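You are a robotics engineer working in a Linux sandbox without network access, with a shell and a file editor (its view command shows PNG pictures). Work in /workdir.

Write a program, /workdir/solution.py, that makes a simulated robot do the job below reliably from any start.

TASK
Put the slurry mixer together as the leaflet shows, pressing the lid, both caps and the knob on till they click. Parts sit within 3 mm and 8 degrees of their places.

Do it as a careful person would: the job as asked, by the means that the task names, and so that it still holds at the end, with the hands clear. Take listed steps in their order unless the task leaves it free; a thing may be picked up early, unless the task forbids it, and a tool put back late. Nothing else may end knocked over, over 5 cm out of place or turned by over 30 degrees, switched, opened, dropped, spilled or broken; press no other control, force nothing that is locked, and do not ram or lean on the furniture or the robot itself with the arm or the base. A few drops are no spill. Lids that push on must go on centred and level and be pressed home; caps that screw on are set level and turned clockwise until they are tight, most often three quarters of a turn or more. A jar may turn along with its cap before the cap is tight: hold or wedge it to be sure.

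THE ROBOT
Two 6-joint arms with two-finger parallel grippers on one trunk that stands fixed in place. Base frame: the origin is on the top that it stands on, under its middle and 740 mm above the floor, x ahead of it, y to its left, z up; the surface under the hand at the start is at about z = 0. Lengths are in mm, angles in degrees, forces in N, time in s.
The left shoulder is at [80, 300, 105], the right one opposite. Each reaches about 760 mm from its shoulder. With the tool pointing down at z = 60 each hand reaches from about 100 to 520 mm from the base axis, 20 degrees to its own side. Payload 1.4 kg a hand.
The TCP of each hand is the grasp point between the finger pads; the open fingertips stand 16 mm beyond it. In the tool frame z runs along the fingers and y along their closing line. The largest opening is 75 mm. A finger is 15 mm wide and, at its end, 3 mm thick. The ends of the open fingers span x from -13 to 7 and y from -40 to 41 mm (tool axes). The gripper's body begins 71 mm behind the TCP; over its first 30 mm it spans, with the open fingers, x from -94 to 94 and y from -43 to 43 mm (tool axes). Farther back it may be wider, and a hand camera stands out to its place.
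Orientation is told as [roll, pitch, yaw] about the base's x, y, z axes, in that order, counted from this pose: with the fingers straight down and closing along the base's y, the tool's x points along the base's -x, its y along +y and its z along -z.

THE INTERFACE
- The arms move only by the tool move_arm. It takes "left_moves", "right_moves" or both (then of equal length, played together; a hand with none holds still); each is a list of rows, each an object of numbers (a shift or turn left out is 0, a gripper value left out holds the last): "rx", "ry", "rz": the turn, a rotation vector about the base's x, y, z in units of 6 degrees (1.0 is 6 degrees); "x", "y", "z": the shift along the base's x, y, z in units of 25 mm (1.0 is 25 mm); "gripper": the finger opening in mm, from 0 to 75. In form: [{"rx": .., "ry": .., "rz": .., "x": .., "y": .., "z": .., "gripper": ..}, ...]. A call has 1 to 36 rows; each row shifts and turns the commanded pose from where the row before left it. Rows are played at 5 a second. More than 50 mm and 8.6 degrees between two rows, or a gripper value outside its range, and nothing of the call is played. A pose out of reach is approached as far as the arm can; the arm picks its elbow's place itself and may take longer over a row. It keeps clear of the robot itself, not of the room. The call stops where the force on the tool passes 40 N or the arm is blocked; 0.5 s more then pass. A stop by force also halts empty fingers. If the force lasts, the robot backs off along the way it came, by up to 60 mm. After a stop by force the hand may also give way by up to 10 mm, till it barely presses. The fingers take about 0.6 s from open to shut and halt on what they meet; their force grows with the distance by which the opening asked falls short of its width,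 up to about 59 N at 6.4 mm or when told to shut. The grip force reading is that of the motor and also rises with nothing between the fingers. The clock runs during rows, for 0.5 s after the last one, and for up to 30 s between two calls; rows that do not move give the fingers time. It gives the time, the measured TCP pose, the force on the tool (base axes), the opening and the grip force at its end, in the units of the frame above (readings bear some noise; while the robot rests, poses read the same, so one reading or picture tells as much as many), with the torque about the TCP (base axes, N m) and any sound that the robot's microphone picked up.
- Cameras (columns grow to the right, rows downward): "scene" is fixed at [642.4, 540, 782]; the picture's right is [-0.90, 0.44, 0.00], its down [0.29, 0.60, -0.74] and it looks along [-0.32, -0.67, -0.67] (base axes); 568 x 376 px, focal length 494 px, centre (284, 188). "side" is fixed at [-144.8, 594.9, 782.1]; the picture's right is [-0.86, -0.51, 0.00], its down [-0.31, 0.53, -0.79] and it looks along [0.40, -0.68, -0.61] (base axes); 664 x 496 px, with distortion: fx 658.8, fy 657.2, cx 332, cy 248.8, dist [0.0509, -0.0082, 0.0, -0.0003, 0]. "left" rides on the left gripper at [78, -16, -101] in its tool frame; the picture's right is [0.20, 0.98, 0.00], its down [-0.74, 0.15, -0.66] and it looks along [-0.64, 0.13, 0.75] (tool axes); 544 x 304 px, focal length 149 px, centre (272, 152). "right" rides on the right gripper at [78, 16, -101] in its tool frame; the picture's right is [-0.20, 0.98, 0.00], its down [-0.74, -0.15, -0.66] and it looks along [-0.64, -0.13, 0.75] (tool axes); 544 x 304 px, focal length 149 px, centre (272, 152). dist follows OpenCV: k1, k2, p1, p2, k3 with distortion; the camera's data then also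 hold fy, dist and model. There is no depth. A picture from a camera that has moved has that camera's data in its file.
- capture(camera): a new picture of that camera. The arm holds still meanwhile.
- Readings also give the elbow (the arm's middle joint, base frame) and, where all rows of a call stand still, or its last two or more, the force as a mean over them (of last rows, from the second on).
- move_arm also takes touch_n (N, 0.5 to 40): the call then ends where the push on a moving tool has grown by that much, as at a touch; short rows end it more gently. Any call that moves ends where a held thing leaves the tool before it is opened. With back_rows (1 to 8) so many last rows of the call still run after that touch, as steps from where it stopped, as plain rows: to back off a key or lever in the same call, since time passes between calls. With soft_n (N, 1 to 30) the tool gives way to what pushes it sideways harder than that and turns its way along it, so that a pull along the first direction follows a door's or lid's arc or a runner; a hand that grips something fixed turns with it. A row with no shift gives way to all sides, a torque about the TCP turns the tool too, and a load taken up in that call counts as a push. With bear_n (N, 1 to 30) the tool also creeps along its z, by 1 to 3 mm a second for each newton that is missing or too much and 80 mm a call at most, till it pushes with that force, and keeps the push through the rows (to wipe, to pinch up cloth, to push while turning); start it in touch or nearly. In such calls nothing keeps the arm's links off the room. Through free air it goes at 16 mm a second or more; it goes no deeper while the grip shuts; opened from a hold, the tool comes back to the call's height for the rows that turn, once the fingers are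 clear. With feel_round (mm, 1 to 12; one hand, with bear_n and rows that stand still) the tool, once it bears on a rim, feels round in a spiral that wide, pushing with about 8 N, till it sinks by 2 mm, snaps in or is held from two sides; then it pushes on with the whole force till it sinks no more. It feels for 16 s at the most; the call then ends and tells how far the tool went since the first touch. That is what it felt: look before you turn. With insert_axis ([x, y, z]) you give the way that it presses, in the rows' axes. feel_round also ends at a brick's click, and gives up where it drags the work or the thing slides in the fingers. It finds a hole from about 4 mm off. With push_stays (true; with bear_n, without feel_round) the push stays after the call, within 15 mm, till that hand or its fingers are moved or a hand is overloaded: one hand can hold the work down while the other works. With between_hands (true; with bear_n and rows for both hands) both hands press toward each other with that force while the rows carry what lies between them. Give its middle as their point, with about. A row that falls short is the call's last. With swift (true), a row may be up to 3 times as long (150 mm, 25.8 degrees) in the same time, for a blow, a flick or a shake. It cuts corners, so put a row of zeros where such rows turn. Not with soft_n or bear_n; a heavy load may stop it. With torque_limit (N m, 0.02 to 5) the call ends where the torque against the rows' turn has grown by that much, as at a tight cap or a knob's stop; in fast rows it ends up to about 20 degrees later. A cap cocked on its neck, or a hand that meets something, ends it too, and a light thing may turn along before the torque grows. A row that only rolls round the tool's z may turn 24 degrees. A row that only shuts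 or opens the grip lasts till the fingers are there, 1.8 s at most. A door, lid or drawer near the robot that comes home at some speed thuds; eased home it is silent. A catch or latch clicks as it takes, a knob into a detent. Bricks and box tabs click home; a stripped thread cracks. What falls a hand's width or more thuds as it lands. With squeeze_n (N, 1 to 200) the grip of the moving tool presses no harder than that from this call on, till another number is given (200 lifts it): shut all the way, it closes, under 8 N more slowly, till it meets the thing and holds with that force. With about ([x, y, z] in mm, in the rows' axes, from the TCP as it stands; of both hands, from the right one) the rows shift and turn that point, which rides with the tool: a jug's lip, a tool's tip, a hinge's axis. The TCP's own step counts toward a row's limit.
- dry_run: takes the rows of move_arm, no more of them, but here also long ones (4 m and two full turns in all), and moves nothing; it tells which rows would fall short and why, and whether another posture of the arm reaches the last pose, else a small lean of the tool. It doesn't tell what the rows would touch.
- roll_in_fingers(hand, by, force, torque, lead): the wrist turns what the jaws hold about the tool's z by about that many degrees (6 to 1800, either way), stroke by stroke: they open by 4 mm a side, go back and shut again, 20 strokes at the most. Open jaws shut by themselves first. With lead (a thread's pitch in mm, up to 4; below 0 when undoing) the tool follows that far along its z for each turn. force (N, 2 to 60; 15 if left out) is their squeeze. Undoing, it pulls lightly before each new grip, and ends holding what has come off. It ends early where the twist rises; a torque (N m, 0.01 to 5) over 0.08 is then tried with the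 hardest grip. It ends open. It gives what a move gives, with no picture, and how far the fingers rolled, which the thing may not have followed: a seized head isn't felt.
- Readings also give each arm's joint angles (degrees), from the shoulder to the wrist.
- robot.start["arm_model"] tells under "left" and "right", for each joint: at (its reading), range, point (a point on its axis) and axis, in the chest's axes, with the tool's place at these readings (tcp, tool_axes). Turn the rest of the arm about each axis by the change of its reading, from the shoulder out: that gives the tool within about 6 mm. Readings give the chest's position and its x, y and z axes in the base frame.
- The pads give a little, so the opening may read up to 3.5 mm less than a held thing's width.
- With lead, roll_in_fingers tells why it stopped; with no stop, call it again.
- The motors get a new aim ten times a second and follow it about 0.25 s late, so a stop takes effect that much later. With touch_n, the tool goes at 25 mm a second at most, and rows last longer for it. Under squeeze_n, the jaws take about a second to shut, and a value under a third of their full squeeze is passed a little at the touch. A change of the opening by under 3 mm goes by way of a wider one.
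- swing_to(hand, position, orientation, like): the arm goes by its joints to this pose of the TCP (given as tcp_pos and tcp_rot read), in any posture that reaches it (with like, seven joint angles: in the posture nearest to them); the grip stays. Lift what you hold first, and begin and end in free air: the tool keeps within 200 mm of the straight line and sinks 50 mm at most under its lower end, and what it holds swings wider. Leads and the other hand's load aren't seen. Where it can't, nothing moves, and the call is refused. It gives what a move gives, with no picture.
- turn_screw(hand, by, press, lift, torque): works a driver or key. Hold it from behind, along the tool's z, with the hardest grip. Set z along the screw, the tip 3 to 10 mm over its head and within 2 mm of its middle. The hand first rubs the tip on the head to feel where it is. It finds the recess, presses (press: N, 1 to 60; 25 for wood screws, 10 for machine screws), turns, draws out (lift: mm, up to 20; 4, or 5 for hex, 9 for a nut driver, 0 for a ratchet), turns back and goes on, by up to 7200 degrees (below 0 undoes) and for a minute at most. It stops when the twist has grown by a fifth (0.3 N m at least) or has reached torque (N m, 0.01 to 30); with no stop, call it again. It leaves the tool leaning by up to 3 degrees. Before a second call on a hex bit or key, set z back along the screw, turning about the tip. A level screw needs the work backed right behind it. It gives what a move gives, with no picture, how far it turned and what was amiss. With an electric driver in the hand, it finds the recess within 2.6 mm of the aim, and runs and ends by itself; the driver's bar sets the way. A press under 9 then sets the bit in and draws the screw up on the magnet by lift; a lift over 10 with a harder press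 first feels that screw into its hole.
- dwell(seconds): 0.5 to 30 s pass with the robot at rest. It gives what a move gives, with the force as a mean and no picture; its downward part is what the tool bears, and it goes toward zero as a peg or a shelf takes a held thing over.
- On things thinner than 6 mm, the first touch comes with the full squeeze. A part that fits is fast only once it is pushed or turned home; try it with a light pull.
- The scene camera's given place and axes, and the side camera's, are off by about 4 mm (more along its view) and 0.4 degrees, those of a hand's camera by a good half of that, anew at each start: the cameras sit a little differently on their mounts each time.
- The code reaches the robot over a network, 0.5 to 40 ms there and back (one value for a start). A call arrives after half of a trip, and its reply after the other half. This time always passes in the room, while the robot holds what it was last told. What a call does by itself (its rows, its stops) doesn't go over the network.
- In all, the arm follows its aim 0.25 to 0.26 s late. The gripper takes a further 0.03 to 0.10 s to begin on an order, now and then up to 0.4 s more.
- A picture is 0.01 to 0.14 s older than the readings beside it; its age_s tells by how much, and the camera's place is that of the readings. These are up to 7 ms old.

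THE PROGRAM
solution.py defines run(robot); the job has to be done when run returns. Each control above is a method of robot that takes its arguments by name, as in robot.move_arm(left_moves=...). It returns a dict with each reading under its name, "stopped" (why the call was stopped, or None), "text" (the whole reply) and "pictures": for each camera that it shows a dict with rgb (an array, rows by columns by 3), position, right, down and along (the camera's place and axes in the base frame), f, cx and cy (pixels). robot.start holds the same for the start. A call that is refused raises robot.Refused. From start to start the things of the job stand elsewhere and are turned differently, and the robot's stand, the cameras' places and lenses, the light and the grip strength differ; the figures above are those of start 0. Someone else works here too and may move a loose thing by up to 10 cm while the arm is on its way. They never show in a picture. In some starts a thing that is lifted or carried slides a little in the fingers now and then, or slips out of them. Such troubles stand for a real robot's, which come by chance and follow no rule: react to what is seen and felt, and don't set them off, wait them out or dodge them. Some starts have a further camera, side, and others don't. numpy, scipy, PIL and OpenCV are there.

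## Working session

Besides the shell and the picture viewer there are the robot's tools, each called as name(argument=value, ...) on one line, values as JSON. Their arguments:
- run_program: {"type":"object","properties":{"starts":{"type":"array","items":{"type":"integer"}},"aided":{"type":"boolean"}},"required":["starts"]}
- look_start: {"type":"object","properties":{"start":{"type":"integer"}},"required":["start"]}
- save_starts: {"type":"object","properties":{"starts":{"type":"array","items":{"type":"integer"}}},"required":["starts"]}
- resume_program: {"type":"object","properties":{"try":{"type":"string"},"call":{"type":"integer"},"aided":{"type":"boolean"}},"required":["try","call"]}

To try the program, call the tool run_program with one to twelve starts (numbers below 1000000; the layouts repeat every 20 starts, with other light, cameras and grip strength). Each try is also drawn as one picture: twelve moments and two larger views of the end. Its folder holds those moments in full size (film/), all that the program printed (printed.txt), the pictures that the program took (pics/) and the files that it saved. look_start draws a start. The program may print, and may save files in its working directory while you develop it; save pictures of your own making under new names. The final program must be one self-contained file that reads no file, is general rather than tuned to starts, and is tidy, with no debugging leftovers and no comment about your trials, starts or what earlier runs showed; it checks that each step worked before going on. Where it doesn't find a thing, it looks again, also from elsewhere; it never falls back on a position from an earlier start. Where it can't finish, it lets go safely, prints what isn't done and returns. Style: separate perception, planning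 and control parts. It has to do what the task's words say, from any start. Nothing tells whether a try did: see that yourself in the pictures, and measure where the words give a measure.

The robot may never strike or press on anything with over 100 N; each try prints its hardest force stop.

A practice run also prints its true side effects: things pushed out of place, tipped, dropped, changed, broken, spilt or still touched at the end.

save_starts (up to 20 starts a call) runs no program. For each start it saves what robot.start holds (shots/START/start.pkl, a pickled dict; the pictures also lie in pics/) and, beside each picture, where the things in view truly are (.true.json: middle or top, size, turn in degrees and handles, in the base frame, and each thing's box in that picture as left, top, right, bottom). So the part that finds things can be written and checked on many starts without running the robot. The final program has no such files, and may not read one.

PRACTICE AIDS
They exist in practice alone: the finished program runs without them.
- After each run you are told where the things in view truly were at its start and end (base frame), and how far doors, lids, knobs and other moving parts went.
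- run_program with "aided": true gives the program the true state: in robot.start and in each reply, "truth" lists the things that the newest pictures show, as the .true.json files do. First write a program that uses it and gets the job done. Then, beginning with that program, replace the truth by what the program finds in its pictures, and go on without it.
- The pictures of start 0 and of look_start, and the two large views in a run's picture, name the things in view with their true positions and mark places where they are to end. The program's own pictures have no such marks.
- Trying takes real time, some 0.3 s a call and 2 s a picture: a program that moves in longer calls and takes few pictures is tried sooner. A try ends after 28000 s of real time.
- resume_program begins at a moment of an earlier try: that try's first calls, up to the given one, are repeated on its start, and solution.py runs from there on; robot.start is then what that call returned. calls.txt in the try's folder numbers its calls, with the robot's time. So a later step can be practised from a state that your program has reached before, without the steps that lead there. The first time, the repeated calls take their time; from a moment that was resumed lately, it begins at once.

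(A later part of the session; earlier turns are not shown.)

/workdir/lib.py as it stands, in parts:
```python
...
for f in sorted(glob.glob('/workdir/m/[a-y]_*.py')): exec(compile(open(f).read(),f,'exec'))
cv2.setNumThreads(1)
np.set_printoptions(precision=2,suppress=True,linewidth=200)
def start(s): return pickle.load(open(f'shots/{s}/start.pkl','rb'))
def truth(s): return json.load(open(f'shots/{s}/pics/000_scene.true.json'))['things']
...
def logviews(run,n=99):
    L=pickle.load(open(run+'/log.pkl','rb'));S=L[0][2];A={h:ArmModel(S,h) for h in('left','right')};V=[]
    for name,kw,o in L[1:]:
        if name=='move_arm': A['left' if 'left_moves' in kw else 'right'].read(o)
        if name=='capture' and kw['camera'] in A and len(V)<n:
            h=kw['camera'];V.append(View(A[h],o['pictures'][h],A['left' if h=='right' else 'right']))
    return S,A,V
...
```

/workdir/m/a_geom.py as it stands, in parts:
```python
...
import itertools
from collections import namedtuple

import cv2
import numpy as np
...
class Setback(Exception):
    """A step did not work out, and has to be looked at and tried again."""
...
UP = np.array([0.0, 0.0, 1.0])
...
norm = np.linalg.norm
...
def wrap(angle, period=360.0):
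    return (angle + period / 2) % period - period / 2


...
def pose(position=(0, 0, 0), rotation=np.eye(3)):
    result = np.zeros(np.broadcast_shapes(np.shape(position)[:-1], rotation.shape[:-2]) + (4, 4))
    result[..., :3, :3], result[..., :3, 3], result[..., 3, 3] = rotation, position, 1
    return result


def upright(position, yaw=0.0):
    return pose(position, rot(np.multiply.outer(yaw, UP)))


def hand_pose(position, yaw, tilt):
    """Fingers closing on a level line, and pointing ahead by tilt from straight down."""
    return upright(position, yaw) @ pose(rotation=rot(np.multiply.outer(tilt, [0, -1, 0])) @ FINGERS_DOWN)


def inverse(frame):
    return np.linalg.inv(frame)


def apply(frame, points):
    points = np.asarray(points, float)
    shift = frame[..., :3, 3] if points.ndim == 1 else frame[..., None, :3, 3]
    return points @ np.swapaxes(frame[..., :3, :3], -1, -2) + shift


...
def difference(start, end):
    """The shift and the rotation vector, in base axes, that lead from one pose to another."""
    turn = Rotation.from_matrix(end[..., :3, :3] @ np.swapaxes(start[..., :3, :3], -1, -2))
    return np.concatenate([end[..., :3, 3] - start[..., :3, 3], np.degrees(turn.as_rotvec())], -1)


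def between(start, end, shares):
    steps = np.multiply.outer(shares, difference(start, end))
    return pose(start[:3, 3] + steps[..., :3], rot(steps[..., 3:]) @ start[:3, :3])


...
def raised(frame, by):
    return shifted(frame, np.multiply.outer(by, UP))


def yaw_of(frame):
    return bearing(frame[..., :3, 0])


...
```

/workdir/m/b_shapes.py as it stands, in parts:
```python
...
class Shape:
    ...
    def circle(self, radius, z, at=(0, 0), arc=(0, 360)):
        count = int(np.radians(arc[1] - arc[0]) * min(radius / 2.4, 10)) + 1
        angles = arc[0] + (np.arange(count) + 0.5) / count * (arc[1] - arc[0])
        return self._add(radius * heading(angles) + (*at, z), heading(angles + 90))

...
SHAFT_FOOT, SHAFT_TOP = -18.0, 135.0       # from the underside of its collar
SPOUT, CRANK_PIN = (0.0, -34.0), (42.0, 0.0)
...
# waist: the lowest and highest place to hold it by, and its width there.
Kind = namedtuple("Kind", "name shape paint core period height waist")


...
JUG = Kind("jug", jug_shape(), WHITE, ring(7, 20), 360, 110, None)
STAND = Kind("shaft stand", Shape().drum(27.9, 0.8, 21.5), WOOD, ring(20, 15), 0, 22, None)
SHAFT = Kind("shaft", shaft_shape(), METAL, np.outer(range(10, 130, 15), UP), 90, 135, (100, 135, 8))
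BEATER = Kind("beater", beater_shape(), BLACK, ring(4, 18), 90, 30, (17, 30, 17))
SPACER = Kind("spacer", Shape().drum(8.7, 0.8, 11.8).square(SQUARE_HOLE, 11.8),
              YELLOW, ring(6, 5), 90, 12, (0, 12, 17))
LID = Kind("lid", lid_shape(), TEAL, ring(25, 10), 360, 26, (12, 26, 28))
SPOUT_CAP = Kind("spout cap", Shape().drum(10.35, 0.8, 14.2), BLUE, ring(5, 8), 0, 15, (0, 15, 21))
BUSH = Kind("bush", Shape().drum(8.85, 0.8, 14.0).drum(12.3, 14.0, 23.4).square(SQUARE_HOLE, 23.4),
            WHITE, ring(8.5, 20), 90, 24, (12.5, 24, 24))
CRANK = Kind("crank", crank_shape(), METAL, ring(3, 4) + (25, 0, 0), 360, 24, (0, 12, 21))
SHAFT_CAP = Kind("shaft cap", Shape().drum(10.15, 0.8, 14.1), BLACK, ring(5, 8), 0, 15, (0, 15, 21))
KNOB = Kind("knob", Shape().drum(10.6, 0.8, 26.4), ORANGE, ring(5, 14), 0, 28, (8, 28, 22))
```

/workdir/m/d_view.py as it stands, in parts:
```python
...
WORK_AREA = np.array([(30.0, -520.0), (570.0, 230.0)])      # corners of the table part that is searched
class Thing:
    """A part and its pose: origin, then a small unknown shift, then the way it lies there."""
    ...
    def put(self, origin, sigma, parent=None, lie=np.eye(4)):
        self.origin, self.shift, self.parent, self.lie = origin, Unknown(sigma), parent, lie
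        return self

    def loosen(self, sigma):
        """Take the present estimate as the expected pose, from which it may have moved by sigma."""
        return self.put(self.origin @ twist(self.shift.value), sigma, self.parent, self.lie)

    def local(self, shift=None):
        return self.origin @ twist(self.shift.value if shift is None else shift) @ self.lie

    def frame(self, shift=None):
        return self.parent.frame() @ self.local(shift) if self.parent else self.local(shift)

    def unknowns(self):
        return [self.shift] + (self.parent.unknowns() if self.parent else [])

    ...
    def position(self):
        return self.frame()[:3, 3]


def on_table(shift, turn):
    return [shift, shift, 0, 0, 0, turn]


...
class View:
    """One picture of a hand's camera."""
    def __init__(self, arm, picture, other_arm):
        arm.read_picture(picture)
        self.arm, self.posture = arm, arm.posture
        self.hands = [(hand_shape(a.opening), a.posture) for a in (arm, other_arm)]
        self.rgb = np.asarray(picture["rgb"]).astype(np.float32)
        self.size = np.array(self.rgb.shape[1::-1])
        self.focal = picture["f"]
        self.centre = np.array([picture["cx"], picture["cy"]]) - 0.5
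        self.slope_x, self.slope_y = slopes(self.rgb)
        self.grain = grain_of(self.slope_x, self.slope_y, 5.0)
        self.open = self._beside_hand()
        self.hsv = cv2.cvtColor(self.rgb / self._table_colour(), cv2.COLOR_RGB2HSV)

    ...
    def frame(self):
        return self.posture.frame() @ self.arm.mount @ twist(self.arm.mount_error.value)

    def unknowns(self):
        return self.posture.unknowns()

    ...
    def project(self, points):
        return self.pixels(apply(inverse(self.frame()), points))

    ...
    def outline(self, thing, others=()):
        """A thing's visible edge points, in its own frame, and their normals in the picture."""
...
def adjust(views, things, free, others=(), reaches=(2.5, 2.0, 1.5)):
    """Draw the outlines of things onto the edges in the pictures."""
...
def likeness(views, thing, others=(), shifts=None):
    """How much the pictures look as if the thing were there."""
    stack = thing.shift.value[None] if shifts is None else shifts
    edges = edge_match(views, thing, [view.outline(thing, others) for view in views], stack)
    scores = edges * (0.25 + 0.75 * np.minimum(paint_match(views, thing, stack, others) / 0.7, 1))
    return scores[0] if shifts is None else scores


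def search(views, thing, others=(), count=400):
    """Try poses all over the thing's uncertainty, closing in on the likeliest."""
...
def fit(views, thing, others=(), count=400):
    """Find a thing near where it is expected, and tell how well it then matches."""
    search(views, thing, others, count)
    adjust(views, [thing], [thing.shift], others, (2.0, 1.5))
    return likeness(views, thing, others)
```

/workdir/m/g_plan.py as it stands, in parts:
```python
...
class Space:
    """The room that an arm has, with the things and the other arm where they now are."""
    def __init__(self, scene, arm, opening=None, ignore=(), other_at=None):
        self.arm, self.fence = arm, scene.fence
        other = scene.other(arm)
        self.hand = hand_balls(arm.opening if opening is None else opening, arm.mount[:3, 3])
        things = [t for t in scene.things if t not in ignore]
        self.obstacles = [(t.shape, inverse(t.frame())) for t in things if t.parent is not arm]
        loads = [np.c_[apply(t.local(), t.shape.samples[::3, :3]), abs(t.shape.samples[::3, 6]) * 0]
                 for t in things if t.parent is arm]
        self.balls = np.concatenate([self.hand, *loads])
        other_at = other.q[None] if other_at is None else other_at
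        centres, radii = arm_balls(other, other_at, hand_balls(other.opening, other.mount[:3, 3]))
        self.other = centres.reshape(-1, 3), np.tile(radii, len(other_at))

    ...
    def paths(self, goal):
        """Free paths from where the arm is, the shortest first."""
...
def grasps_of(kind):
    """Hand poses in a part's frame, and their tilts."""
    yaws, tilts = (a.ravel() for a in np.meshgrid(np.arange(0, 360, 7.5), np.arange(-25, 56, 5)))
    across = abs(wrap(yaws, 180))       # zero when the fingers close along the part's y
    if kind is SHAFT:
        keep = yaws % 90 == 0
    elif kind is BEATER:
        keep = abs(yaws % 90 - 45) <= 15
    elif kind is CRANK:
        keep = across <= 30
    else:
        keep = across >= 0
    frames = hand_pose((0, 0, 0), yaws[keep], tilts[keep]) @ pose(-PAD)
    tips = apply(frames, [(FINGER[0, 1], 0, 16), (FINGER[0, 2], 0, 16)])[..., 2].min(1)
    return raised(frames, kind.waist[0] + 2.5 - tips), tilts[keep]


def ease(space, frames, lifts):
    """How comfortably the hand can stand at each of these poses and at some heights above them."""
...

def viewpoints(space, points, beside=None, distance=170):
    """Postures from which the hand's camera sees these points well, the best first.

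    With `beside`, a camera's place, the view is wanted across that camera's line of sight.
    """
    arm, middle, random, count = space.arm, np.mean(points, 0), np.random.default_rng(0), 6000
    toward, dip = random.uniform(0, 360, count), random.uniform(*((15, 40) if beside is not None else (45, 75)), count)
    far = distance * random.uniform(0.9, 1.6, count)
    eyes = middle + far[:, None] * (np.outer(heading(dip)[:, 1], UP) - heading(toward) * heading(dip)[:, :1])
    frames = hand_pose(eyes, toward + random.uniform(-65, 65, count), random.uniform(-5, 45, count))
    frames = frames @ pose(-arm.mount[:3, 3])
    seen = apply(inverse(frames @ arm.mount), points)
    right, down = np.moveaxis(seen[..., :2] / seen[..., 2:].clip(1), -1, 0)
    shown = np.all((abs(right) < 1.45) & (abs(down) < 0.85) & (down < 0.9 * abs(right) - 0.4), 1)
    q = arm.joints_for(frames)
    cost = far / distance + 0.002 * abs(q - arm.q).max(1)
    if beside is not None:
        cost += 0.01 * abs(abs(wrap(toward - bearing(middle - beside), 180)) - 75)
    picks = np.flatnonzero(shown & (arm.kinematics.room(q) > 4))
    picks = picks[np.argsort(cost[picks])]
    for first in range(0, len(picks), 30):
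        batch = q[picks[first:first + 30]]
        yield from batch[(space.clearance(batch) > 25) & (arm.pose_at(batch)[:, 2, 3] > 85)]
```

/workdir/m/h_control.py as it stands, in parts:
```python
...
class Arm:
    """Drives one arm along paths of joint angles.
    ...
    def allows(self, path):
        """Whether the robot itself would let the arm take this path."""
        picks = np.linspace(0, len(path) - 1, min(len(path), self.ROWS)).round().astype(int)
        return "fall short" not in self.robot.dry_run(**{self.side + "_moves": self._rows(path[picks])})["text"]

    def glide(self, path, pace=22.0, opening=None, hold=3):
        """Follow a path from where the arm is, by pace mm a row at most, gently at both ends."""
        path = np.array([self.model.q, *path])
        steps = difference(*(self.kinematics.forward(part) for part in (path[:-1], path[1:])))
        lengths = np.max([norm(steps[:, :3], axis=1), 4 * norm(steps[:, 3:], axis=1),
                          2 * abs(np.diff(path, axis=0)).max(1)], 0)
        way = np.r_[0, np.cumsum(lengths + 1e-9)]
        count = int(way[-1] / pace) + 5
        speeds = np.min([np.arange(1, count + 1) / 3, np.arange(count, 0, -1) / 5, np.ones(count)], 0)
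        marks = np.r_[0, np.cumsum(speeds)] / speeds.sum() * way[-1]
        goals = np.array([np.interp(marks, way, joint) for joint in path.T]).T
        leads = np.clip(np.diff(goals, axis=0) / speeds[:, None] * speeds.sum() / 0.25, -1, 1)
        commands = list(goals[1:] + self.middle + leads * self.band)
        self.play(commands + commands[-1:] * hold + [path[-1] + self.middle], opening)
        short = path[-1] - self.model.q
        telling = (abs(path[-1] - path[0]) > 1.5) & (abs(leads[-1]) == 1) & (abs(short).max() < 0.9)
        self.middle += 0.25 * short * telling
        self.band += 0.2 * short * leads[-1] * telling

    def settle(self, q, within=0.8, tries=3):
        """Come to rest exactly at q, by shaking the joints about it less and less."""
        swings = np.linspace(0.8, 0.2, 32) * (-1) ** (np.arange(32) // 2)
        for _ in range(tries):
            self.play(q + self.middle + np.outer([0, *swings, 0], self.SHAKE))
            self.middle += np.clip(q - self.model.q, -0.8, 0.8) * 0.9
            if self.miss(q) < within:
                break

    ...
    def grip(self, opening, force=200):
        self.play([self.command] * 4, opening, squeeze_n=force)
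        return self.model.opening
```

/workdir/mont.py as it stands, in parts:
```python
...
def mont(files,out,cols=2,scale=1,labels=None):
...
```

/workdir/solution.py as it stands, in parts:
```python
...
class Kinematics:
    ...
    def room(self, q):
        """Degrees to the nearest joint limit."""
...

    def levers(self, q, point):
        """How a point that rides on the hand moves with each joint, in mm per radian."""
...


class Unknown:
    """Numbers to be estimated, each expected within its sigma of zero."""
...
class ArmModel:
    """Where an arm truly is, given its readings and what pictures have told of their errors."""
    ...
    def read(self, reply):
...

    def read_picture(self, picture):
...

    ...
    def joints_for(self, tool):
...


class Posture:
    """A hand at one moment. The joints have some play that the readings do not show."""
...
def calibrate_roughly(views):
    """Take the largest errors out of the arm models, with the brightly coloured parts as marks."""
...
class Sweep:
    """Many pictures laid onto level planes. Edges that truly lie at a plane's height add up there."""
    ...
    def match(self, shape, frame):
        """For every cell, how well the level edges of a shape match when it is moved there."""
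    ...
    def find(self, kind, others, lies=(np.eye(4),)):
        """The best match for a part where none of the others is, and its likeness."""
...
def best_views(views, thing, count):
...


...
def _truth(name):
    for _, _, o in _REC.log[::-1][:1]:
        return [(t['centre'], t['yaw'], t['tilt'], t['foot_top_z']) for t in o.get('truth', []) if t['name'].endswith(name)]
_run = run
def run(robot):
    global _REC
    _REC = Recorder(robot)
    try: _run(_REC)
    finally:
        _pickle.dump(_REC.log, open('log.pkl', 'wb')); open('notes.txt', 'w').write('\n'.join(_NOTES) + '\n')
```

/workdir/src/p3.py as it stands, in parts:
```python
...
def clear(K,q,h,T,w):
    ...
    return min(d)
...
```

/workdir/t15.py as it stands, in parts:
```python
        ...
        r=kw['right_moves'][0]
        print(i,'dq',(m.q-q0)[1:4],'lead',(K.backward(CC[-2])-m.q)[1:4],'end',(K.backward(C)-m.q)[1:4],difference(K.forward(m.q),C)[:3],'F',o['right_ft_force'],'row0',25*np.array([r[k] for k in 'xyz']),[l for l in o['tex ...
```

```bash
cd /workdir && cat > m/f_scene.py <<'E'
# ======================================================================
# Perception: keeping track of the scene
# ======================================================================

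SEEN = 0.42                                     # the least likeness that counts as a find
IN_HAND = [1.2, 1.2, 1.2, 1.5, 1.5, 3.0]        # how well the pose of a held part is known


class Scene:
    """What is known of the arms and the things, kept up to date with the hands' cameras."""

    def __init__(self, robot):
        self.robot = robot
        self.left, self.right = (ArmModel(robot.start, side) for side in ("left", "right"))
        self.things = []
        self.fence = WORK_AREA[1, 0]        # the leaflet stands beyond the farthest part
        self.overview = []

    def other(self, arm):
        return self.left if arm is self.right else self.right

    def the(self, kind):
        return next(thing for thing in self.things if thing.kind is kind)

    def look(self, *arms):
        pictures = [self.robot.capture(camera=arm.side)["pictures"][arm.side] for arm in arms]
        for arm, picture in zip(arms, pictures):
            arm.read_picture(picture)
        return [View(arm, picture, self.other(arm)) for arm, picture in zip(arms, pictures)]

    def calibrate(self, views, reaches):
        """Estimate the arms' errors and the poses of all things together."""
        free = self.left.errors + self.right.errors + [view.posture.play for view in views]
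        adjust(views, self.things, free + [thing.shift for thing in self.things], reaches=reaches)

    def take_stock(self, views):
        """Find all parts in pictures from all round, and return the kinds that are missing."""
        self.overview, self.things = views, []
        calibrate_roughly(views)
        missing = [LID, KNOB, SPOUT_CAP, SPACER, STAND, BEATER, BEATER]
        for faint in ([], [JUG, SHAFT_CAP, BUSH, CRANK], []):
            sweep, missing = Sweep(views), missing + faint
            for kind in list(missing):
                score, thing = sweep.find(kind, self.things)
                _note('find', kind.name, float(score), thing.position)
                if score > SEEN:
                    self.things.append(thing.loosen(on_table(5, 10)))
                    missing.remove(kind)
            self.calibrate(views, (4, 3, 2, 1.5))
            for thing in self.things:
                self.find_turn(best_views(views, thing, 8), thing)
        if not missing:
            shaft = Thing(SHAFT).put(pose(STAND.height * UP), [0.3, 0.3, 0, 1, 1, 10], self.the(STAND))
            self.things.append(shaft)
            self.find_turn(best_views(views, shaft, 10), shaft)
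            self.fence = max(apply(t.frame(), t.shape.samples[:, :3])[:, 0].max() for t in self.things) + 12
        return missing

    def find_turn(self, views, thing):
        """Try a thing at all turns about its axis."""
        if thing.kind.period:
            origin, sigma = thing.loosen(thing.shift.sigma).origin, thing.shift.sigma
            turns = origin @ upright((0, 0, 0), np.arange(0, thing.kind.period, 5.0))
            best = max(turns, key=lambda turn: likeness(views, thing.put(turn, sigma, thing.parent)))
            adjust(views, [thing.put(best, sigma, thing.parent)], [thing.shift], self.things)

    def confirm(self, views, thing, sigma):
        """Fit a thing anew about where it was. If it is not there, leave it as it was and say so."""
        before = thing.loosen(thing.shift.sigma).shift
        for scale in (1, 3):
            thing.shift = Unknown(scale * np.array(sigma))
            score = fit(views, thing, self.things)
            _note('confirm', thing.kind.name, float(score), thing.shift.value)
            if score > SEEN:
                thing.loosen(before.sigma)
                return True
        thing.shift = before
        return False

    def attach(self, thing, parent, sigma):
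        thing.put(inverse(parent.frame()) @ thing.frame(), sigma, parent)

    def mixer(self):
        """The jug and all that has been put on it."""
        jug = self.the(JUG)
        return [thing for thing in self.things if jug.shift in thing.unknowns()]

    def held(self):
        return next((thing for thing in self.things if thing.parent is self.right), None)

    def watch(self):
        """Look at the mixer and the held part with both hands, and fit their poses."""
        views = self.look(self.left, self.right)
        things = self.mixer() + [self.held()] * bool(self.held())
        for thing in (self.the(JUG), *things[len(self.mixer()):]):
            thing.loosen(thing.shift.sigma)
        play = self.left.posture.play
        play.sigma *= 3
        for thing in things:
            if thing.kind is SHAFT or thing.parent is self.right:
                search(views, thing, self.things, 200)
        adjust(views, things, [play] + [thing.shift for thing in things], self.things, (2.5, 2, 1.5, 1.5))
        _note('watch', play.value, *[f'{t.kind.name} {likeness(views, t, self.things):.2f} {t.shift.value}' for t in things if t.kind in (JUG, SHAFT, LID) or t.parent is self.right])
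        _snap(views, things)
        return views


E
python3 - <<'E'
import re
p='/workdir/m/d_view.py';s=open(p).read()
s=s.replace("        arm.read_picture(picture)\n        self.arm, self.posture","        self.arm, self.posture")
open(p,'w').write(s)
p='/workdir/lib.py';s=open(p).read()
s=s.replace("h=kw['camera'];V.append","h=kw['camera'];A[h].read_picture(o['pictures'][h]);V.append")
s=s.replace("cv2.setNumThreads(1)","cv2.setNumThreads(1)\n_note=print\ndef _snap(*a):pass")
open(p,'w').write(s)
p='/workdir/m/b_shapes.py';s=open(p).read()
s=s.replace('''Kind = namedtuple("Kind", "name shape paint core period height waist")
''','''Kind = make_dataclass("Kind", "name shape paint core period height waist".split(), eq=False)
''')
open(p,'w').write(s)
p='/workdir/m/a_geom.py';s=open(p).read()
s=s.replace("from collections import namedtuple\n","from collections import namedtuple\nfrom dataclasses import make_dataclass\n")
open(p,'w').write(s)
p='/workdir/m/g_plan.py';s=open(p).read()
s=s.replace('''[np.c_[apply(t.local(), t.shape.samples[::3, :3]), abs(t.shape.samples[::3, 6]) * 0]
''','''[np.pad(apply(t.local(), t.shape.samples[::3, :3]), ((0, 0), (0, 1)))
''')
s=s.replace("    return raised(frames, kind.waist[0] + 2.5 - tips), tilts[keep]","    return raised(frames, kind.waist[0] + 2.5 - tips), yaws[keep], tilts[keep]").replace("and their tilts.","and their yaws and tilts.")
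s=s.replace('''def viewpoints(''','''def choose_grasp(scene, part, seat, lifts):
    """The hand's pose in the part's frame that suits both where the part is and where it is to go."""
    grasps, yaws, tilts = grasps_of(part.kind)
    space = Space(scene, scene.right, part.kind.waist[2] + 16, [part])
    pick = ease(space, part.frame() @ grasps, (0, 25, 50)) - 0.15 * abs(tilts - 25)
    place = ease(space, seat @ grasps, lifts)
    alike = (tilts[:, None] == tilts) & ((yaws[:, None] - yaws) % (part.kind.period or 7.5) == 0)
    scores = np.where(alike, pick[:, None] + place, -np.inf)
    first, second = np.unravel_index(scores.argmax(), scores.shape)
    _note('grasp', part.kind.name, float(pick[first]), float(place[second]), 'tilt', tilts[first], scene.right.joints_for(part.frame() @ grasps[first]).round(), scene.right.joints_for(raised(seat @ grasps[second], lifts[0])).round())
    if not np.isfinite(scores[first, second]):
        return None
    return grasps[first], grasps[second]


def viewpoints(''')
open(p,'w').write(s)
p='/workdir/m/h_control.py';s=open(p).read()
s=s.replace('''        telling = (abs(path[-1] - path[0]) > 1.5) & (abs(leads[-1]) == 1) & (abs(short).max() < 0.9)
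        self.middle += 0.25 * short * telling
        self.band += 0.2 * short * leads[-1] * telling
''','''        short = short.clip(-1, 1) * (free & (abs(path[-1] - path[0]) > 1.5) & (abs(leads[-1]) == 1))
        self.command = self.command - 0.4 * short
        self.band += 0.15 * short * leads[-1]
''').replace("opening=None, hold=3):","opening=None, free=True):").replace("commands[-1:] * hold","commands[-1:] * 3")
s=s.replace("self.middle += np.clip(q - self.model.q, -0.8, 0.8) * 0.9","self.command = self.command - 0.9 * np.clip(q - self.model.q, -1.5, 1.5)")
s=s.replace('''    def settle(''','''    def slide(self, frames, pace=6.0, opening=None, free=True):
        """Move the hand in straight lines through these poses."""
        frames = [self.model.frame(), *np.reshape(frames, (-1, 4, 4))]
        poses = np.concatenate([between(a, b, np.linspace(0, 1, 9)[1:]) for a, b in zip(frames, frames[1:])])
        path = self.model.joints_for(poses)
        if self.kinematics.room(path).min() < 1:
            raise Setback("the way is out of the arm's reach")
        self.glide(path, pace, opening, free)

    def push(self, q, point, force, rows=6):
        """Bear on what the hand meets at posture q, with a force at this point."""
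        give = np.degrees(self.kinematics.levers(q, point) @ force / self.STIFFNESS)
        self.play([*np.linspace(self.command, q + self.middle + give, rows + 1)[1:], *[q + self.middle + give] * 3])

    def settle(''')
open(p,'w').write(s)
E
cat > m/i_job.py <<'E'
# ======================================================================
# The job
# ======================================================================

PARKED = np.array([0, -20, 95, 70, 90, 0.0])
SURVEY = {
    "left": [(20, -5, 88, 84, 90, -60), (35, 20, 58, 84, 100, -90), (52, 5, 76, 80, 100, -100),
             (50, 28, 52, 70, 80, -30), (58, 20, 58, 84, 90, 40), (45, -5, 88, 84, 90, 0)],
    "right": [(-10, -5, 88, 84, 90, 0), (-20, -5, 88, 84, 90, -110), (-20, 20, 58, 84, 100, -70),
              (5, 33, 41, 84, 85, -90), (20, -5, 88, 84, 100, -112), (25, -20, 100, 78, 90, -40),
              (10, 20, 58, 84, 90, 10), (35, 25, 52, 84, 80, -30), (58, -5, 88, 84, 95, -20),
              (50, 28, 52, 70, 90, 60), (35, 33, 41, 84, 100, 105), (55, 10, 70, 84, 80, 112),
              (25, -5, 88, 84, 80, 112)]}

# A gate is a place where a part has to be lined up: on which part's axis, and from
# which height to which the part's own origin then goes down there.
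Gate = namedtuple("Gate", "host at touch through")
# seat: the part's place in its host's frame. play: how far it can be off that once it sits.
Step = namedtuple("Step", "kind host seat play gates clicks")
AXIS = (0.0, 0.0)
SNUG = [0.15, 0.15, 0.3, 0.3, 0.3, 1.5]
OVER_SHAFT = Gate(SHAFT, AXIS, SHAFT_TOP, SHAFT_TOP - 16)
STEPS = [
    Step(SHAFT, JUG, (0, 0, 24), [0.3, 0.3, 0.2, 1.5, 1.5, 6], [Gate(JUG, AXIS, 42, 24)], False),
    Step(BEATER, SHAFT, (0, 0, 4), SNUG, [OVER_SHAFT], False),
    Step(SPACER, SHAFT, (0, 0, 34), SNUG, [OVER_SHAFT], False),
    Step(BEATER, SHAFT, (0, 0, 46), SNUG, [OVER_SHAFT], False),
    Step(LID, JUG, (0, 0, 104), SNUG, [OVER_SHAFT, Gate(JUG, AXIS, 110, 104)], True),
    Step(SPOUT_CAP, LID, (*SPOUT, 12), SNUG, [Gate(LID, SPOUT, 19, 12)], True),
    Step(BUSH, SHAFT, (0, 0, 91), SNUG, [OVER_SHAFT, Gate(LID, AXIS, 25, 11)], False),
    Step(CRANK, SHAFT, (0, 0, 115), SNUG, [Gate(SHAFT, AXIS, SHAFT_TOP, 115)], False),
    Step(SHAFT_CAP, SHAFT, (0, 0, 127), SNUG, [Gate(SHAFT, AXIS, SHAFT_TOP, 127)], True),
    Step(KNOB, CRANK, (*CRANK_PIN, 8), SNUG, [Gate(CRANK, CRANK_PIN, 24, 8)], True),
]
LOWEST_GRIP = 95.0      # how deep the fingertips can go into the jug beside the shaft


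class Job:
    def __init__(self, robot):
        self.scene = Scene(robot)
        self.hand, self.eye = Arm(robot, self.scene.right), Arm(robot, self.scene.left)
        self.done = []

    def travel(self, arm, goal, opening=None):
        for path in itertools.islice(Space(self.scene, arm.model, opening).paths(goal), 6):
            if arm.allows(path):
                return arm.glide(path, opening=opening)
        raise Setback(f"the {arm.side} arm finds no free way")

    def survey(self):
        views = []
        for arm in (self.eye, self.hand):
            arm.slide(hand_pose((*arm.model.frame()[:2, 3], 235), 0, 24), 22)
            arm.glide([PARKED], opening=0)
        for arm in (self.eye, self.hand):
            for q in SURVEY[arm.side]:
                arm.glide(np.linspace(arm.model.q, q, 20))
                views += self.scene.look(arm.model)
            arm.glide(np.linspace(arm.model.q, PARKED, 20))
        missing = self.scene.take_stock(views)
        if missing:
            raise Setback("not found: " + ", ".join(kind.name for kind in missing))
        self.scene.the(JUG).loosen([1.5, 1.5, 0.5, 0.2, 0.2, 1])

    def seat_of(self, step):
        """Where a part is to end, turned as the leaflet shows it."""
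        host = self.scene.the(step.host)
        yaw = yaw_of(self.scene.the(JUG).frame())
        if step.host is SHAFT:
            yaw += wrap(yaw_of(host.frame()) - yaw, 90)
        return upright(apply(host.frame(), step.seat), yaw)

    def heights(self, step):
        """How far above its seat a part is let go, and how far above it it has to come in."""
        seat, gate = self.seat_of(step)[2, 3], step.gates[0]
        lowest = max(LOWEST_GRIP - step.kind.waist[0] - 2.5 - seat, 0)
        highest = max(self.scene.the(gate.host).position[2] + gate.touch, JUG.height - SHAFT_FOOT) + 18 - seat
        return lowest, highest

    def fetch(self, part, step):
        scene, hand = self.scene, self.hand
        lowest, highest = self.heights(step)
        choice = choose_grasp(scene, part, self.seat_of(step), (lowest + 8, highest + 10))
        if choice is None:
            raise Setback("no grasp")
        grasp, placing = choice
        width = part.kind.waist[2]
        self.travel(hand, hand.model.joints_for(raised(part.frame() @ grasp, 50)), width + 16)
        for lift in (15, 0):
            views = scene.look(scene.right)
            before = part.frame()
            ok = scene.confirm(views, part.parent or part, on_table(2, 4))
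            if part.parent:
                scene.confirm(views, part, part.shift.sigma)
            _snap(views, [part])
            if not ok:
                raise Setback(f"the {part.kind.name} is no longer there")
            if not part.kind.period:
                grasp = upright((0, 0, 0), yaw_of(before) - yaw_of(part.frame())) @ grasp
            hand.slide(raised(part.frame() @ grasp, lift), 6 if lift else 3)
            _note('down', difference(raised(part.frame() @ grasp, lift), hand.model.frame()))
        opening = hand.grip(0, 40)
        _note('grip', float(opening), hand.reply['right_finger_force'])
        if not width - 5 < opening < width + 2:
            raise Setback(f"the grip on the {part.kind.name} is not right")
        scene.attach(part, scene.right, IN_HAND)
        part.origin[1, 3] -= apply(part.origin, (part.kind.waist[0] + 6) * UP)[1]
        hand.slide(raised(hand.model.frame(), 50), 8)
        return placing

    def post_eye(self, points):
        """Bring the left hand's camera to where it sees these points from the side."""
        scene = self.scene
        sweep = scene.right.joints_for(raised(scene.right.frame(), np.array([0, -40, -80])))
        space = Space(scene, scene.left, other_at=sweep)
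        for q in itertools.islice(viewpoints(space, points, (scene.right.frame() @ scene.right.mount)[:3, 3]), 5):
            try:
                return self.travel(self.eye, q)
            except Setback:
                continue
        raise Setback("the left hand finds no place to watch from")

    def aim(self, part, gate, height):
        """The hand's pose that has the held part on a gate's axis at this height."""
        host = self.scene.the(gate.host).frame()
        if part.kind is LID:
            host = pose(apply(host, height * UP) - height * UP, self.scene.the(JUG).frame()[:3, :3])
        turn = yaw_of(inverse(host) @ part.frame())
        if part.kind.period:
            turn -= wrap(turn, 360 if part.kind is LID else 90)
        return host @ upright((*gate.at, height), turn) @ inverse(part.local())

    def offset(self, part, gate):
        """Where the held part's leading end is, from the gate's mouth."""
        end = SHAFT_FOOT * (part.kind is SHAFT)
        seen = inverse(self.scene.the(gate.host).frame()) @ part.frame()
        return apply(seen, end * UP) - (*gate.at, gate.touch + end)

    def thread(self, part, gate):
        hand, scene = self.hand, self.scene
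        for attempt in range(6):
            for height in (8, 3, 3, 3):
                goal = self.aim(part, gate, gate.touch + height)
                hand.slide(goal, 4)
                if height == 3:
                    hand.settle(hand.model.joints_for(goal), 0.6, 2)
                scene.watch()
                _note('lined', self.offset(part, gate), 'miss', difference(goal, hand.model.frame()))
                if height == 3 and norm(self.offset(part, gate)[:2]) < 0.7:
                    break
            goal = self.aim(part, gate, gate.through - 5)
            hand.slide(goal, 1.5, free=False)
            _note('in', self.offset(part, gate), 'miss', difference(goal, hand.model.frame()), hand.reply['right_ft_force'])
            scene.watch()
            _note('seen', self.offset(part, gate), _truth(part.kind.name))
            if self.offset(part, gate)[2] < -0.4 * (gate.touch - gate.through):
                return
        raise Setback(f"the {part.kind.name} does not go on")

    def press(self, part, gate):
        hand = self.hand
        q, point = hand.model.q, part.position
        hand.sounds.clear()
        for force in (8, 14, 20, 26, 32):
            hand.push(q, point, -force * UP)
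            _note('press', force, self.offset(part, gate), hand.reply['right_ft_force'], hand.sounds)
            if hand.sounds:
                break
        hand.push(hand.model.q, point, 0 * UP)
        if not hand.sounds:
            raise Setback(f"the {part.kind.name} did not click")

    def place(self, part, step, placing):
        scene, hand = self.scene, self.hand
        lowest, highest = self.heights(step)
        self.travel(hand, hand.model.joints_for(raised(self.seat_of(step) @ placing, highest + 10)))
        mouths = [apply(scene.the(g.host).frame(), (*g.at, g.touch)) for g in step.gates]
        self.post_eye(np.array([mouths[0] + 30 * UP, mouths[-1] - 30 * UP]))
        scene.watch()
        for gate in step.gates:
            self.thread(part, gate)
        if step.clicks:
            self.press(part, step.gates[-1])
        if lowest:
            hand.slide(self.aim(part, Gate(JUG, AXIS, 0, 0), self.seat_of(step)[2, 3] + lowest), 4, free=False)
        hand.grip(part.kind.waist[2] + 8)
        host = scene.the(step.host)
        turn = yaw_of(inverse(host.frame()) @ part.frame())
        if step.host is SHAFT:
            host.shift.value[:] = 0
            host.origin = upright(host.origin[:3, 3], 0)
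            turn = yaw_of(inverse(host.frame()) @ part.frame())
            host.shift.value[5] = wrap(turn, 90) * bool(part.kind.period)
            turn -= wrap(turn, 90)
        part.put(upright(step.seat, turn), step.play, host)
        hand.slide(raised(hand.model.frame(), max(highest - lowest - 10, 35) if part.kind is not SHAFT else 50), 6)
        views = scene.watch()
        _note('placed', part.kind.name, float(likeness(views, part, scene.things)), _truth(part.kind.name), _truth('jug'))
        self.travel(self.eye, PARKED)

    def carry_out(self, step):
        part = next(t for t in self.scene.things if t.kind is step.kind and t not in self.scene.mixer())
        self.place(part, step, self.fetch(part, step))
        self.done.append(step)


def run(robot):
    job = _restore(robot) or Job(robot)
    if not job.scene.things:
        job.survey()
    for step in STEPS[len(job.done):]:
        _save(job)
        job.carry_out(step)
E
cat > m/z_dev.py <<'E'


import pickle as _pickle, time as _time, re as _re, os as _os
np.set_printoptions(precision=2, suppress=True, linewidth=200)
class Recorder:
    def __init__(s, robot):
        s._r = robot; s.start = robot.start; s.Refused = robot.Refused; s.log = [('start', {}, robot.start)]
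    def __getattr__(s, name):
        def call(**kw):
            try: o = getattr(s._r, name)(**kw)
            except s.Refused as e:
                s.log.append((name, kw, {'refused': str(e)})); _note('REFUSED', str(e)); raise
            s.log.append((name, kw, o))
            if name not in ('capture', 'dry_run'):
                extra = [l for l in o['text'].split('\n') if not _re.match(r'(left|right)_|chest|time|(left|right) joints', l)]
                if extra: _note('TEXT', *extra)
            return o
        return call
_NOTES = []
def _note(*a):
    _NOTES.append('%d %s' % (len(_REC.log) - 1, ' '.join('%.2f' % x if isinstance(x, float) else str(x) for x in a)))
def _truth(name):
    for _, _, o in _REC.log[::-1][:1]:
        return [(t['centre'], t['yaw'], t['tilt'], t['foot_top_z']) for t in o.get('truth', []) if t['name'].endswith(name)]
_SNAPS = []
def _snap(views, things):
    n = len(_REC.log) - 1
    held = [t for t in things if isinstance(t.parent, ArmModel)] or things[-1:]
    c = apply(held[0].frame(), (0, 0, -18 * (held[0].kind is SHAFT and isinstance(held[0].parent, ArmModel))))
    for k, v in enumerate(views):
        _SNAPS.append((n - len(views) + 1 + k, v.project(c), [v.project(apply(t.frame(), v.outline(t, things)[0])) for t in things]))
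_KINDS = {k.name: k for k in (JUG, STAND, SHAFT, BEATER, SPACER, LID, SPOUT_CAP, BUSH, CRANK, SHAFT_CAP, KNOB)}
_STATES = {}
def _state(job):
    s = job.scene
    return dict(done=len(job.done), fence=float(s.fence), things=[(t.kind.name, t.origin.tolist(), t.shift.sigma.tolist(), t.shift.value.tolist(), -2 if t.parent is s.right else s.things.index(t.parent) if t.parent else -1, t.lie.tolist()) for t in s.things],
        arms=[([e.value.tolist() for e in a.model.errors], a.command.tolist(), a.band.tolist(), a.model.mount.tolist(), a.model.q.tolist(), a.model.opening) for a in (job.eye, job.hand)])
def _save(job):
    _STATES[len(_REC.log) - 1] = _state(job); _note('SAVE', len(job.done), 'cpu %.0f' % _time.process_time())
_RESUME = None
def _restore(robot):
    if _RESUME is None: return None
    st, start = _RESUME
    robot.start = start
    job = Job(robot); s = job.scene
    job.done = STEPS[:st['done']]; s.fence = st['fence']
    s.things = [Thing(_KINDS[t[0]]) for t in st['things']]
    for t, (_, o, sg, v, p, lie) in zip(s.things, st['things']):
        t.put(np.array(o), sg, s.right if p == -2 else None if p < 0 else s.things[p], np.array(lie)); t.shift.value = np.array(v)
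    for a, (er, c, b, m, q, op) in zip((job.eye, job.hand), st['arms']):
        for e, v in zip(a.model.errors, er): e.value = np.array(v)
        a.command, a.band, a.model.mount = np.array(c), np.array(b), np.array(m); a.model.posture = Posture(a.model, np.array(q), op)
    return job
_run = run
def run(robot):
    global _REC
    _REC = Recorder(robot)
    try: _run(_REC)
    finally:
        _note('END cpu %.0f' % _time.process_time())
        _pickle.dump(_REC.log, open('log.pkl', 'wb')); open('notes.txt', 'w').write('\n'.join(_NOTES) + '\n')
        _pickle.dump((_SNAPS, _STATES, _REC.start), open('snaps.pkl', 'wb'))
E
cat > b.py <<'E'
import sys,glob,pickle,numpy as np
src=''.join(open(f).read() for f in sorted(glob.glob('/workdir/m/[a-z]_*.py')))
if len(sys.argv)>2:
    _,ST,S=pickle.load(open(sys.argv[1]+'/snaps.pkl','rb'))
    S={k:v for k,v in S.items() if k not in('truth','text')}
    S['pictures']={h:{k:(np.asarray(v).tolist()) for k,v in p.items() if k!='rgb'} for h,p in S['pictures'].items()}
    src=src.replace('_RESUME = None','_RESUME = '+repr((ST[int(sys.argv[2])],S)))
for f in sys.argv[3:]: src=src.replace('\n_run = run\n','\n'+open(f).read()+'\n_run = run\n')
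open('/workdir/solution.py','w').write(src);compile(src,'s','exec')
E
cat > sn.py <<'E'
# sn.py run from to [radius scale cols]
from mont import *
import pickle
run=sys.argv[1];L=pickle.load(open(run+'/log.pkl','rb'));SN=pickle.load(open(run+'/snaps.pkl','rb'))[0]
sel=eval(sys.argv[2]);r,s,cols=(list(map(int,sys.argv[3:]))+[50,4,4][len(sys.argv)-3:])[:3]
ims=[];lab=[]
for n,c,P in SN:
    if not (sel[0]<=n<=sel[1] if isinstance(sel,tuple) else n in sel): continue
    p=list(L[n][2]['pictures'].values())[0]['rgb']
    im=cv2.resize((255*(np.asarray(p)[...,::-1]/255)**.8).astype('u1'),None,fx=s,fy=s,interpolation=cv2.INTER_CUBIC)
    for k,U in enumerate(P):
        for u in U: cv2.circle(im,tuple(((u+.5)*s-.5).round().astype(int).tolist()),1 if s>2 else 0,[(0,0,255),(0,255,0),(255,0,255),(0,255,255)][k%4],-1)
    if r:
        u=np.clip(c,r,np.array([544,304])-r);x,y=((u-r)*s).astype(int);im=im[y:y+2*r*s,x:x+2*r*s]
    ims.append(im);lab.append(n)
mont(ims,'v/a.png',cols,1,lab)
E
python3 b.py
```

```text
(no output)
```

run_program(starts=[0], aided=true)

```text
start 0: the program crashed; ended at 142 s after 47 calls; force stops 0; side effects: none; picture: runs/010_start0/film.png
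truly, at the start (base frame, mm): mixer jug middle [241.0, -196.0, 55.0], turned -107.0 degrees; square shaft middle [465.0, 19.0, 81.0], turned -84.0 degrees; wire beater middle [136.0, -25.0, 15.0], turned -157.0 degrees; beater spacer middle [467.0, 116.0, 6.0], turned 41.0 degrees; wire beater middle [367.0, 26.0, 15.0], turned -46.0 degrees; shaft bush middle [455.0, -137.0, 12.0], turned 134.0 degrees; mixer crank middle [376.0, -103.0, 12.0], turned 79.0 degrees; mixer lid middle [398.0, -235.0, 13.0], turned -73.0 degrees; shaft cap middle [497.0, -213.0, 8.0], turned -129.0 degrees; crank knob middle [235.0, -33.0, 14.0], turned -84.0 degrees; spout cap middle [491.0, -321.0, 8.0], turned 17.0 degrees; broccoli crown middle [386.0, 279.0, 29.0], turned -146.0 degrees; broccoli crown middle [386.0, 207.0, 29.0], turned -99.0 degrees; pineapple chunk middle [312.0, 279.0, 18.0], turned -177.0 degrees; pineapple chunk middle [313.0, 206.0, 18.0], turned -130.0 degrees; vegetable board middle [314.0, 207.0, 5.0], turned -90.0 degrees
truly, at the end (base frame, mm): mixer jug middle [241.0, -196.0, 55.0], turned -107.0 degrees; square shaft middle [465.0, 19.0, 81.0], turned -84.0 degrees; wire beater middle [136.0, -25.0, 15.0], turned -157.0 degrees; beater spacer middle [467.0, 116.0, 6.0], turned 41.0 degrees; wire beater middle [367.0, 26.0, 15.0], turned -46.0 degrees; shaft bush middle [455.0, -137.0, 12.0], turned 134.0 degrees; mixer crank middle [376.0, -103.0, 12.0], turned 79.0 degrees; mixer lid middle [398.0, -235.0, 13.0], turned -73.0 degrees; shaft cap middle [497.0, -213.0, 8.0], turned -129.0 degrees; crank knob middle [235.0, -33.0, 14.0], turned -84.0 degrees; spout cap middle [491.0, -321.0, 8.0], turned 17.0 degrees; shaft stand middle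 [465.0, 19.0, 11.0], turned -84.0 degrees; broccoli crown middle [386.0, 135.0, 29.0], turned -52.0 degrees; pineapple chunk middle [312.0, 279.0, 18.0], turned -177.0 degrees; broccoli crown middle [386.0, 279.0, 29.0], turned -146.0 degrees; mushroom cap middle [242.0, 279.0, 21.0], turned 121.0 degrees
Traceback (most recent call last):
  File "solution.py", line 1510, in run
    try: _run(_REC)
         ~~~~^^^^^^
  File "solution.py", line 1452, in run
    job.carry_out(step)
    ~~~~~~~~~~~~~^^^^^^
  File "solution.py", line 1442, in carry_out
    self.place(part, step, self.fetch(part, step))
                           ~~~~~~~~~~^^^^^^^^^^^^
  File "solution.py", line 1336, in fetch
    raise Setback(f"the {part.kind.name} is no longer there")
<run_path>.Setback: the shaft is no longer there
```

```bash
cd /workdir && cat runs/010_start0/notes.txt; python3 sn.py runs/010_start0 0,99 0 2 1
```

```text
44 find lid 0.66 [ 395.69 -235.18    0.  ]
44 find knob 0.82 [232.66 -32.91  -0.  ]
44 find spout cap 0.69 [ 488.57 -322.31    0.  ]
44 find spacer 0.61 [464.96 115.69  -0.  ]
44 find shaft stand 0.66 [462.71  17.48  -0.  ]
44 find beater 0.58 [364.65  25.85  -0.  ]
44 find beater 0.57 [132.85 -24.35  -0.  ]
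44 find jug 0.52 [ 243.66 -177.     -0.  ]
44 find shaft cap 0.79 [ 494.47 -214.     -0.  ]
44 find bush 0.67 [ 452.35 -137.21   -0.  ]
44 find crank 0.56 [ 369.03 -122.92   -0.  ]
44 SAVE 0 cpu 42
44 grasp shaft 19.95 17.41 tilt 45 [ 46.  27.  75.  39. 117.  30.] [ 13. -32. 127.  58.  53. -52.]
47 confirm shaft stand 0.15 [ 0.94 -0.    0.    0.   -0.   -0.  ]
47 confirm shaft stand 0.15 [ 0.95  0.01  0.    0.    0.   -0.  ]
47 confirm shaft 0.65 [-0.05 -0.4   0.   -0.01 -0.17 -4.11]
47 END cpu 42
```

View /workdir/v/a.png

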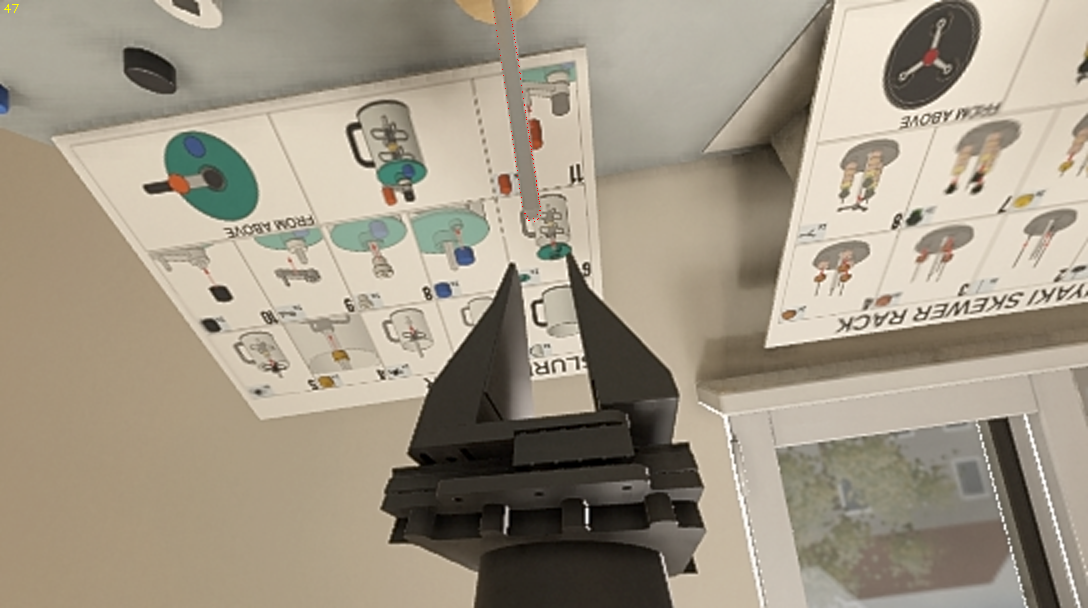

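```bash
cd /workdir && python3 - <<'E'
p='/workdir/m/i_job.py';s=open(p).read()
s=s.replace('''            ok = scene.confirm(views, part.parent or part, on_table(2, 4))
            if part.parent:
                scene.confirm(views, part, part.shift.sigma)
''','''            ok = scene.confirm(views, part, part.shift.sigma if part.parent else on_table(2, 4))
''')
open(p,'w').write(s)
E
python3 b.py runs/010_start0 44
```

```text
(no output)
```

resume_program(try="010_start0", call=44, aided=true)

```text
start 0: the program crashed; ended at 222 s after 43 calls; force stops 0; side effects: none; picture: runs/011_start0/film.png
truly, at the start (base frame, mm): mixer jug middle [241.0, -196.0, 55.0], turned -107.0 degrees; square shaft middle [465.0, 19.0, 81.0], turned -84.0 degrees; wire beater middle [136.0, -25.0, 15.0], turned -157.0 degrees; beater spacer middle [467.0, 116.0, 6.0], turned 41.0 degrees; wire beater middle [367.0, 26.0, 15.0], turned -46.0 degrees; shaft bush middle [455.0, -137.0, 12.0], turned 134.0 degrees; mixer crank middle [376.0, -103.0, 12.0], turned 79.0 degrees; mixer lid middle [398.0, -235.0, 13.0], turned -73.0 degrees; shaft cap middle [497.0, -213.0, 8.0], turned -129.0 degrees; crank knob middle [235.0, -33.0, 14.0], turned -84.0 degrees; spout cap middle [491.0, -321.0, 8.0], turned 17.0 degrees; broccoli crown middle [386.0, 279.0, 29.0], turned -146.0 degrees; broccoli crown middle [386.0, 207.0, 29.0], turned -99.0 degrees; pineapple chunk middle [312.0, 279.0, 18.0], turned -177.0 degrees; pineapple chunk middle [313.0, 206.0, 18.0], turned -130.0 degrees; vegetable board middle [314.0, 207.0, 5.0], turned -90.0 degrees
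truly, at the end (base frame, mm): mixer jug middle [241.0, -196.0, 55.0], turned -107.0 degrees; square shaft middle [247.0, -177.0, 83.0], turned -16.0 degrees; wire beater middle [136.0, -25.0, 15.0], turned -157.0 degrees; beater spacer middle [467.0, 116.0, 6.0], turned 41.0 degrees; wire beater middle [367.0, 26.0, 15.0], turned -46.0 degrees; shaft bush middle [455.0, -137.0, 12.0], turned 134.0 degrees; mixer crank middle [376.0, -103.0, 12.0], turned 79.0 degrees; mixer lid middle [398.0, -235.0, 13.0], turned -73.0 degrees; shaft cap middle [497.0, -213.0, 8.0], turned -129.0 degrees; crank knob middle [235.0, -33.0, 14.0], turned -84.0 degrees; spout cap middle [491.0, -321.0, 8.0], turned 17.0 degrees; shaft stand middle [463.0, 16.0, 11.0], turned -84.0 degrees; mushroom cap middle [242.0, 135.0, 21.0], turned -145.0 degrees; pineapple chunk middle [314.0, 133.0, 18.0], turned -83.0 degrees; broccoli crown middle [386.0, 135.0, 29.0], turned -52.0 degrees; mixer leaflet middle [630.0, -135.0, 133.0], turned -90.0 degrees
Traceback (most recent call last):
  File "solution.py", line 1508, in run
    try: _run(_REC)
         ~~~~^^^^^^
  File "solution.py", line 1450, in run
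    job.carry_out(step)
    ~~~~~~~~~~~~~^^^^^^
  File "solution.py", line 1440, in carry_out
    self.place(part, step, self.fetch(part, step))
    ~~~~~~~~~~^^^^^^^^^^^^^^^^^^^^^^^^^^^^^^^^^^^^
  File "solution.py", line 1436, in place
    self.travel(self.eye, PARKED)
    ~~~~~~~~~~~^^^^^^^^^^^^^^^^^^
  File "solution.py", line 1286, in travel
    return arm.glide(path, opening=opening)
           ~~~~~~~~~^^^^^^^^^^^^^^^^^^^^^^^
  File "solution.py", line 1202, in glide
    self.play(commands + commands[-1:] * 3 + [path[-1] + self.middle], opening)
    ~~~~~~~~~^^^^^^^^^^^^^^^^^^^^^^^^^^^^^^^^^^^^^^^^^^^^^^^^^^^^^^^^^^^^^^^^^^
  File "solution.py", line 1176, in play
    self.reply = self.robot.move_arm(**{self.side + "_moves": rows}, **options)
                 ~~~~~~~~~~~~~~~~~~~^^^^^^^^^^^^^^^^^^^^^^^^^^^^^^^^^^^^^^^^^^^
  File "solution.py", line 1460, in call
    try: o = getattr(s._r, name)(**kw)
             ~~~~~~~~~~~~~~~~~~~^^^^^^
Refused: row 6 steps farther than a row can; nothing moved
```

```bash
cd /workdir && R=$(ls -d runs/* | tail -1); echo $R; cat $R/notes.txt; tail -3 runs/010_start0/calls.txt; head -3 $R/calls.txt
```

```text
runs/011_start0
0 SAVE 0 cpu 0
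0 grasp shaft 19.95 17.41 tilt 45 [ 46.  27.  75.  39. 117.  30.] [ 13. -32. 127.  58.  53. -52.]
3 confirm shaft 0.63 [-0.09 -0.41  0.    0.63 -0.41 -2.32]
4 down [ 0.97  2.13 -6.87 -0.57  0.53  0.21]
5 confirm shaft 0.69 [ 0.54 -0.47  0.   -0.31  0.44 -2.41]
6 down [-0.22  0.27  3.46  0.26 -0.32  0.09]
7 grip 7.20 43.80
15 watch [-0.13  0.   -0.02 -0.02  0.02 -0.22] jug 0.50 [ 0.76  0.6  -0.18 -0.01  0.1   0.12] shaft 0.57 [-2.08  0.78 -1.19  0.2   0.24 -1.97]
18 watch [ 0.06 -0.04 -0.    0.04  0.03 -0.23] jug 0.46 [ 0.48 -1.26  0.08 -0.02  0.12 -0.12] shaft 0.56 [-0.62 -0.01  1.02 -0.05 -0.26  0.43]
18 lined [1.46 0.69 9.91] miss [-1.79 -1.17  0.97 -0.03 -0.32 -0.11]
23 watch [ 0.01  0.   -0.04 -0.02 -0.04 -0.36] jug 0.43 [ 0.51  0.92  0.04  0.01  0.01 -0.09] shaft 0.52 [0.08 0.09 0.01 0.08 0.08 0.06]
23 lined [ 0.44 -1.36  2.21] miss [-0.53 -0.75 -0.75 -0.05  0.04 -0.05]
28 watch [ 0.12 -0.04 -0.02  0.07  0.04 -0.26] jug 0.43 [-0.41 -0.8   0.11  0.05 -0.    0.01] shaft 0.52 [-0.2  -0.19  0.3  -0.19 -0.06  0.15]
28 lined [0.87 1.48 3.17] miss [ 0.14 -0.55 -0.03  0.07 -0.06 -0.11]
33 watch [ 0.07 -0.01 -0.03 -0.01 -0.01 -0.38] jug 0.43 [ 0.35  0.71  0.04 -0.   -0.03 -0.05] shaft 0.54 [0.05 0.19 0.03 0.16 0.05 0.26]
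33 lined [-0.28 -0.69  2.44] miss [ 0.06 -0.38 -0.57  0.09 -0.07 -0.05]
34 in [ -0.22  -0.75 -18.05] miss [-2.22 -0.29  4.89  0.3  -0.62 -0.47] [-2.8, 0.8, 0.8]
36 watch [ 0.05 -0.1   0.02  0.17  0.17 -0.13] jug 0.36 [-1.88 -0.39  0.22 -0.   -0.07  0.25] shaft 0.53 [ 2.08  0.   -0.35  0.23 -0.24 -0.24]
36 seen [ -0.34   0.22 -18.35] [([246.0, -178.0, 83.0], -16.0, 1, [6.0, 159.0])]
40 watch [ 0.03 -0.14  0.02  0.24  0.33  0.  ] jug 0.47 [-0.95  0.02  0.28  0.09  0.02  0.38] shaft 0.63 [ 0.18 -0.01 -0.05  0.11 -0.01 -0.35]
40 placed shaft 0.63 [([247.0, -177.0, 83.0], -16.0, 0, [6.0, 159.0])] [([241.0, -196.0, 55.0], -107.0, 0, [0.0, 110.0])]
43 REFUSED row 6 steps farther than a row can; nothing moved
43 END cpu 2
45 136.2 s dry_run
46 142.0 s move_arm
47 142.0 s capture
1 3.4 s move_arm
2 6.5 s move_arm
3 9.9 s move_arm
```

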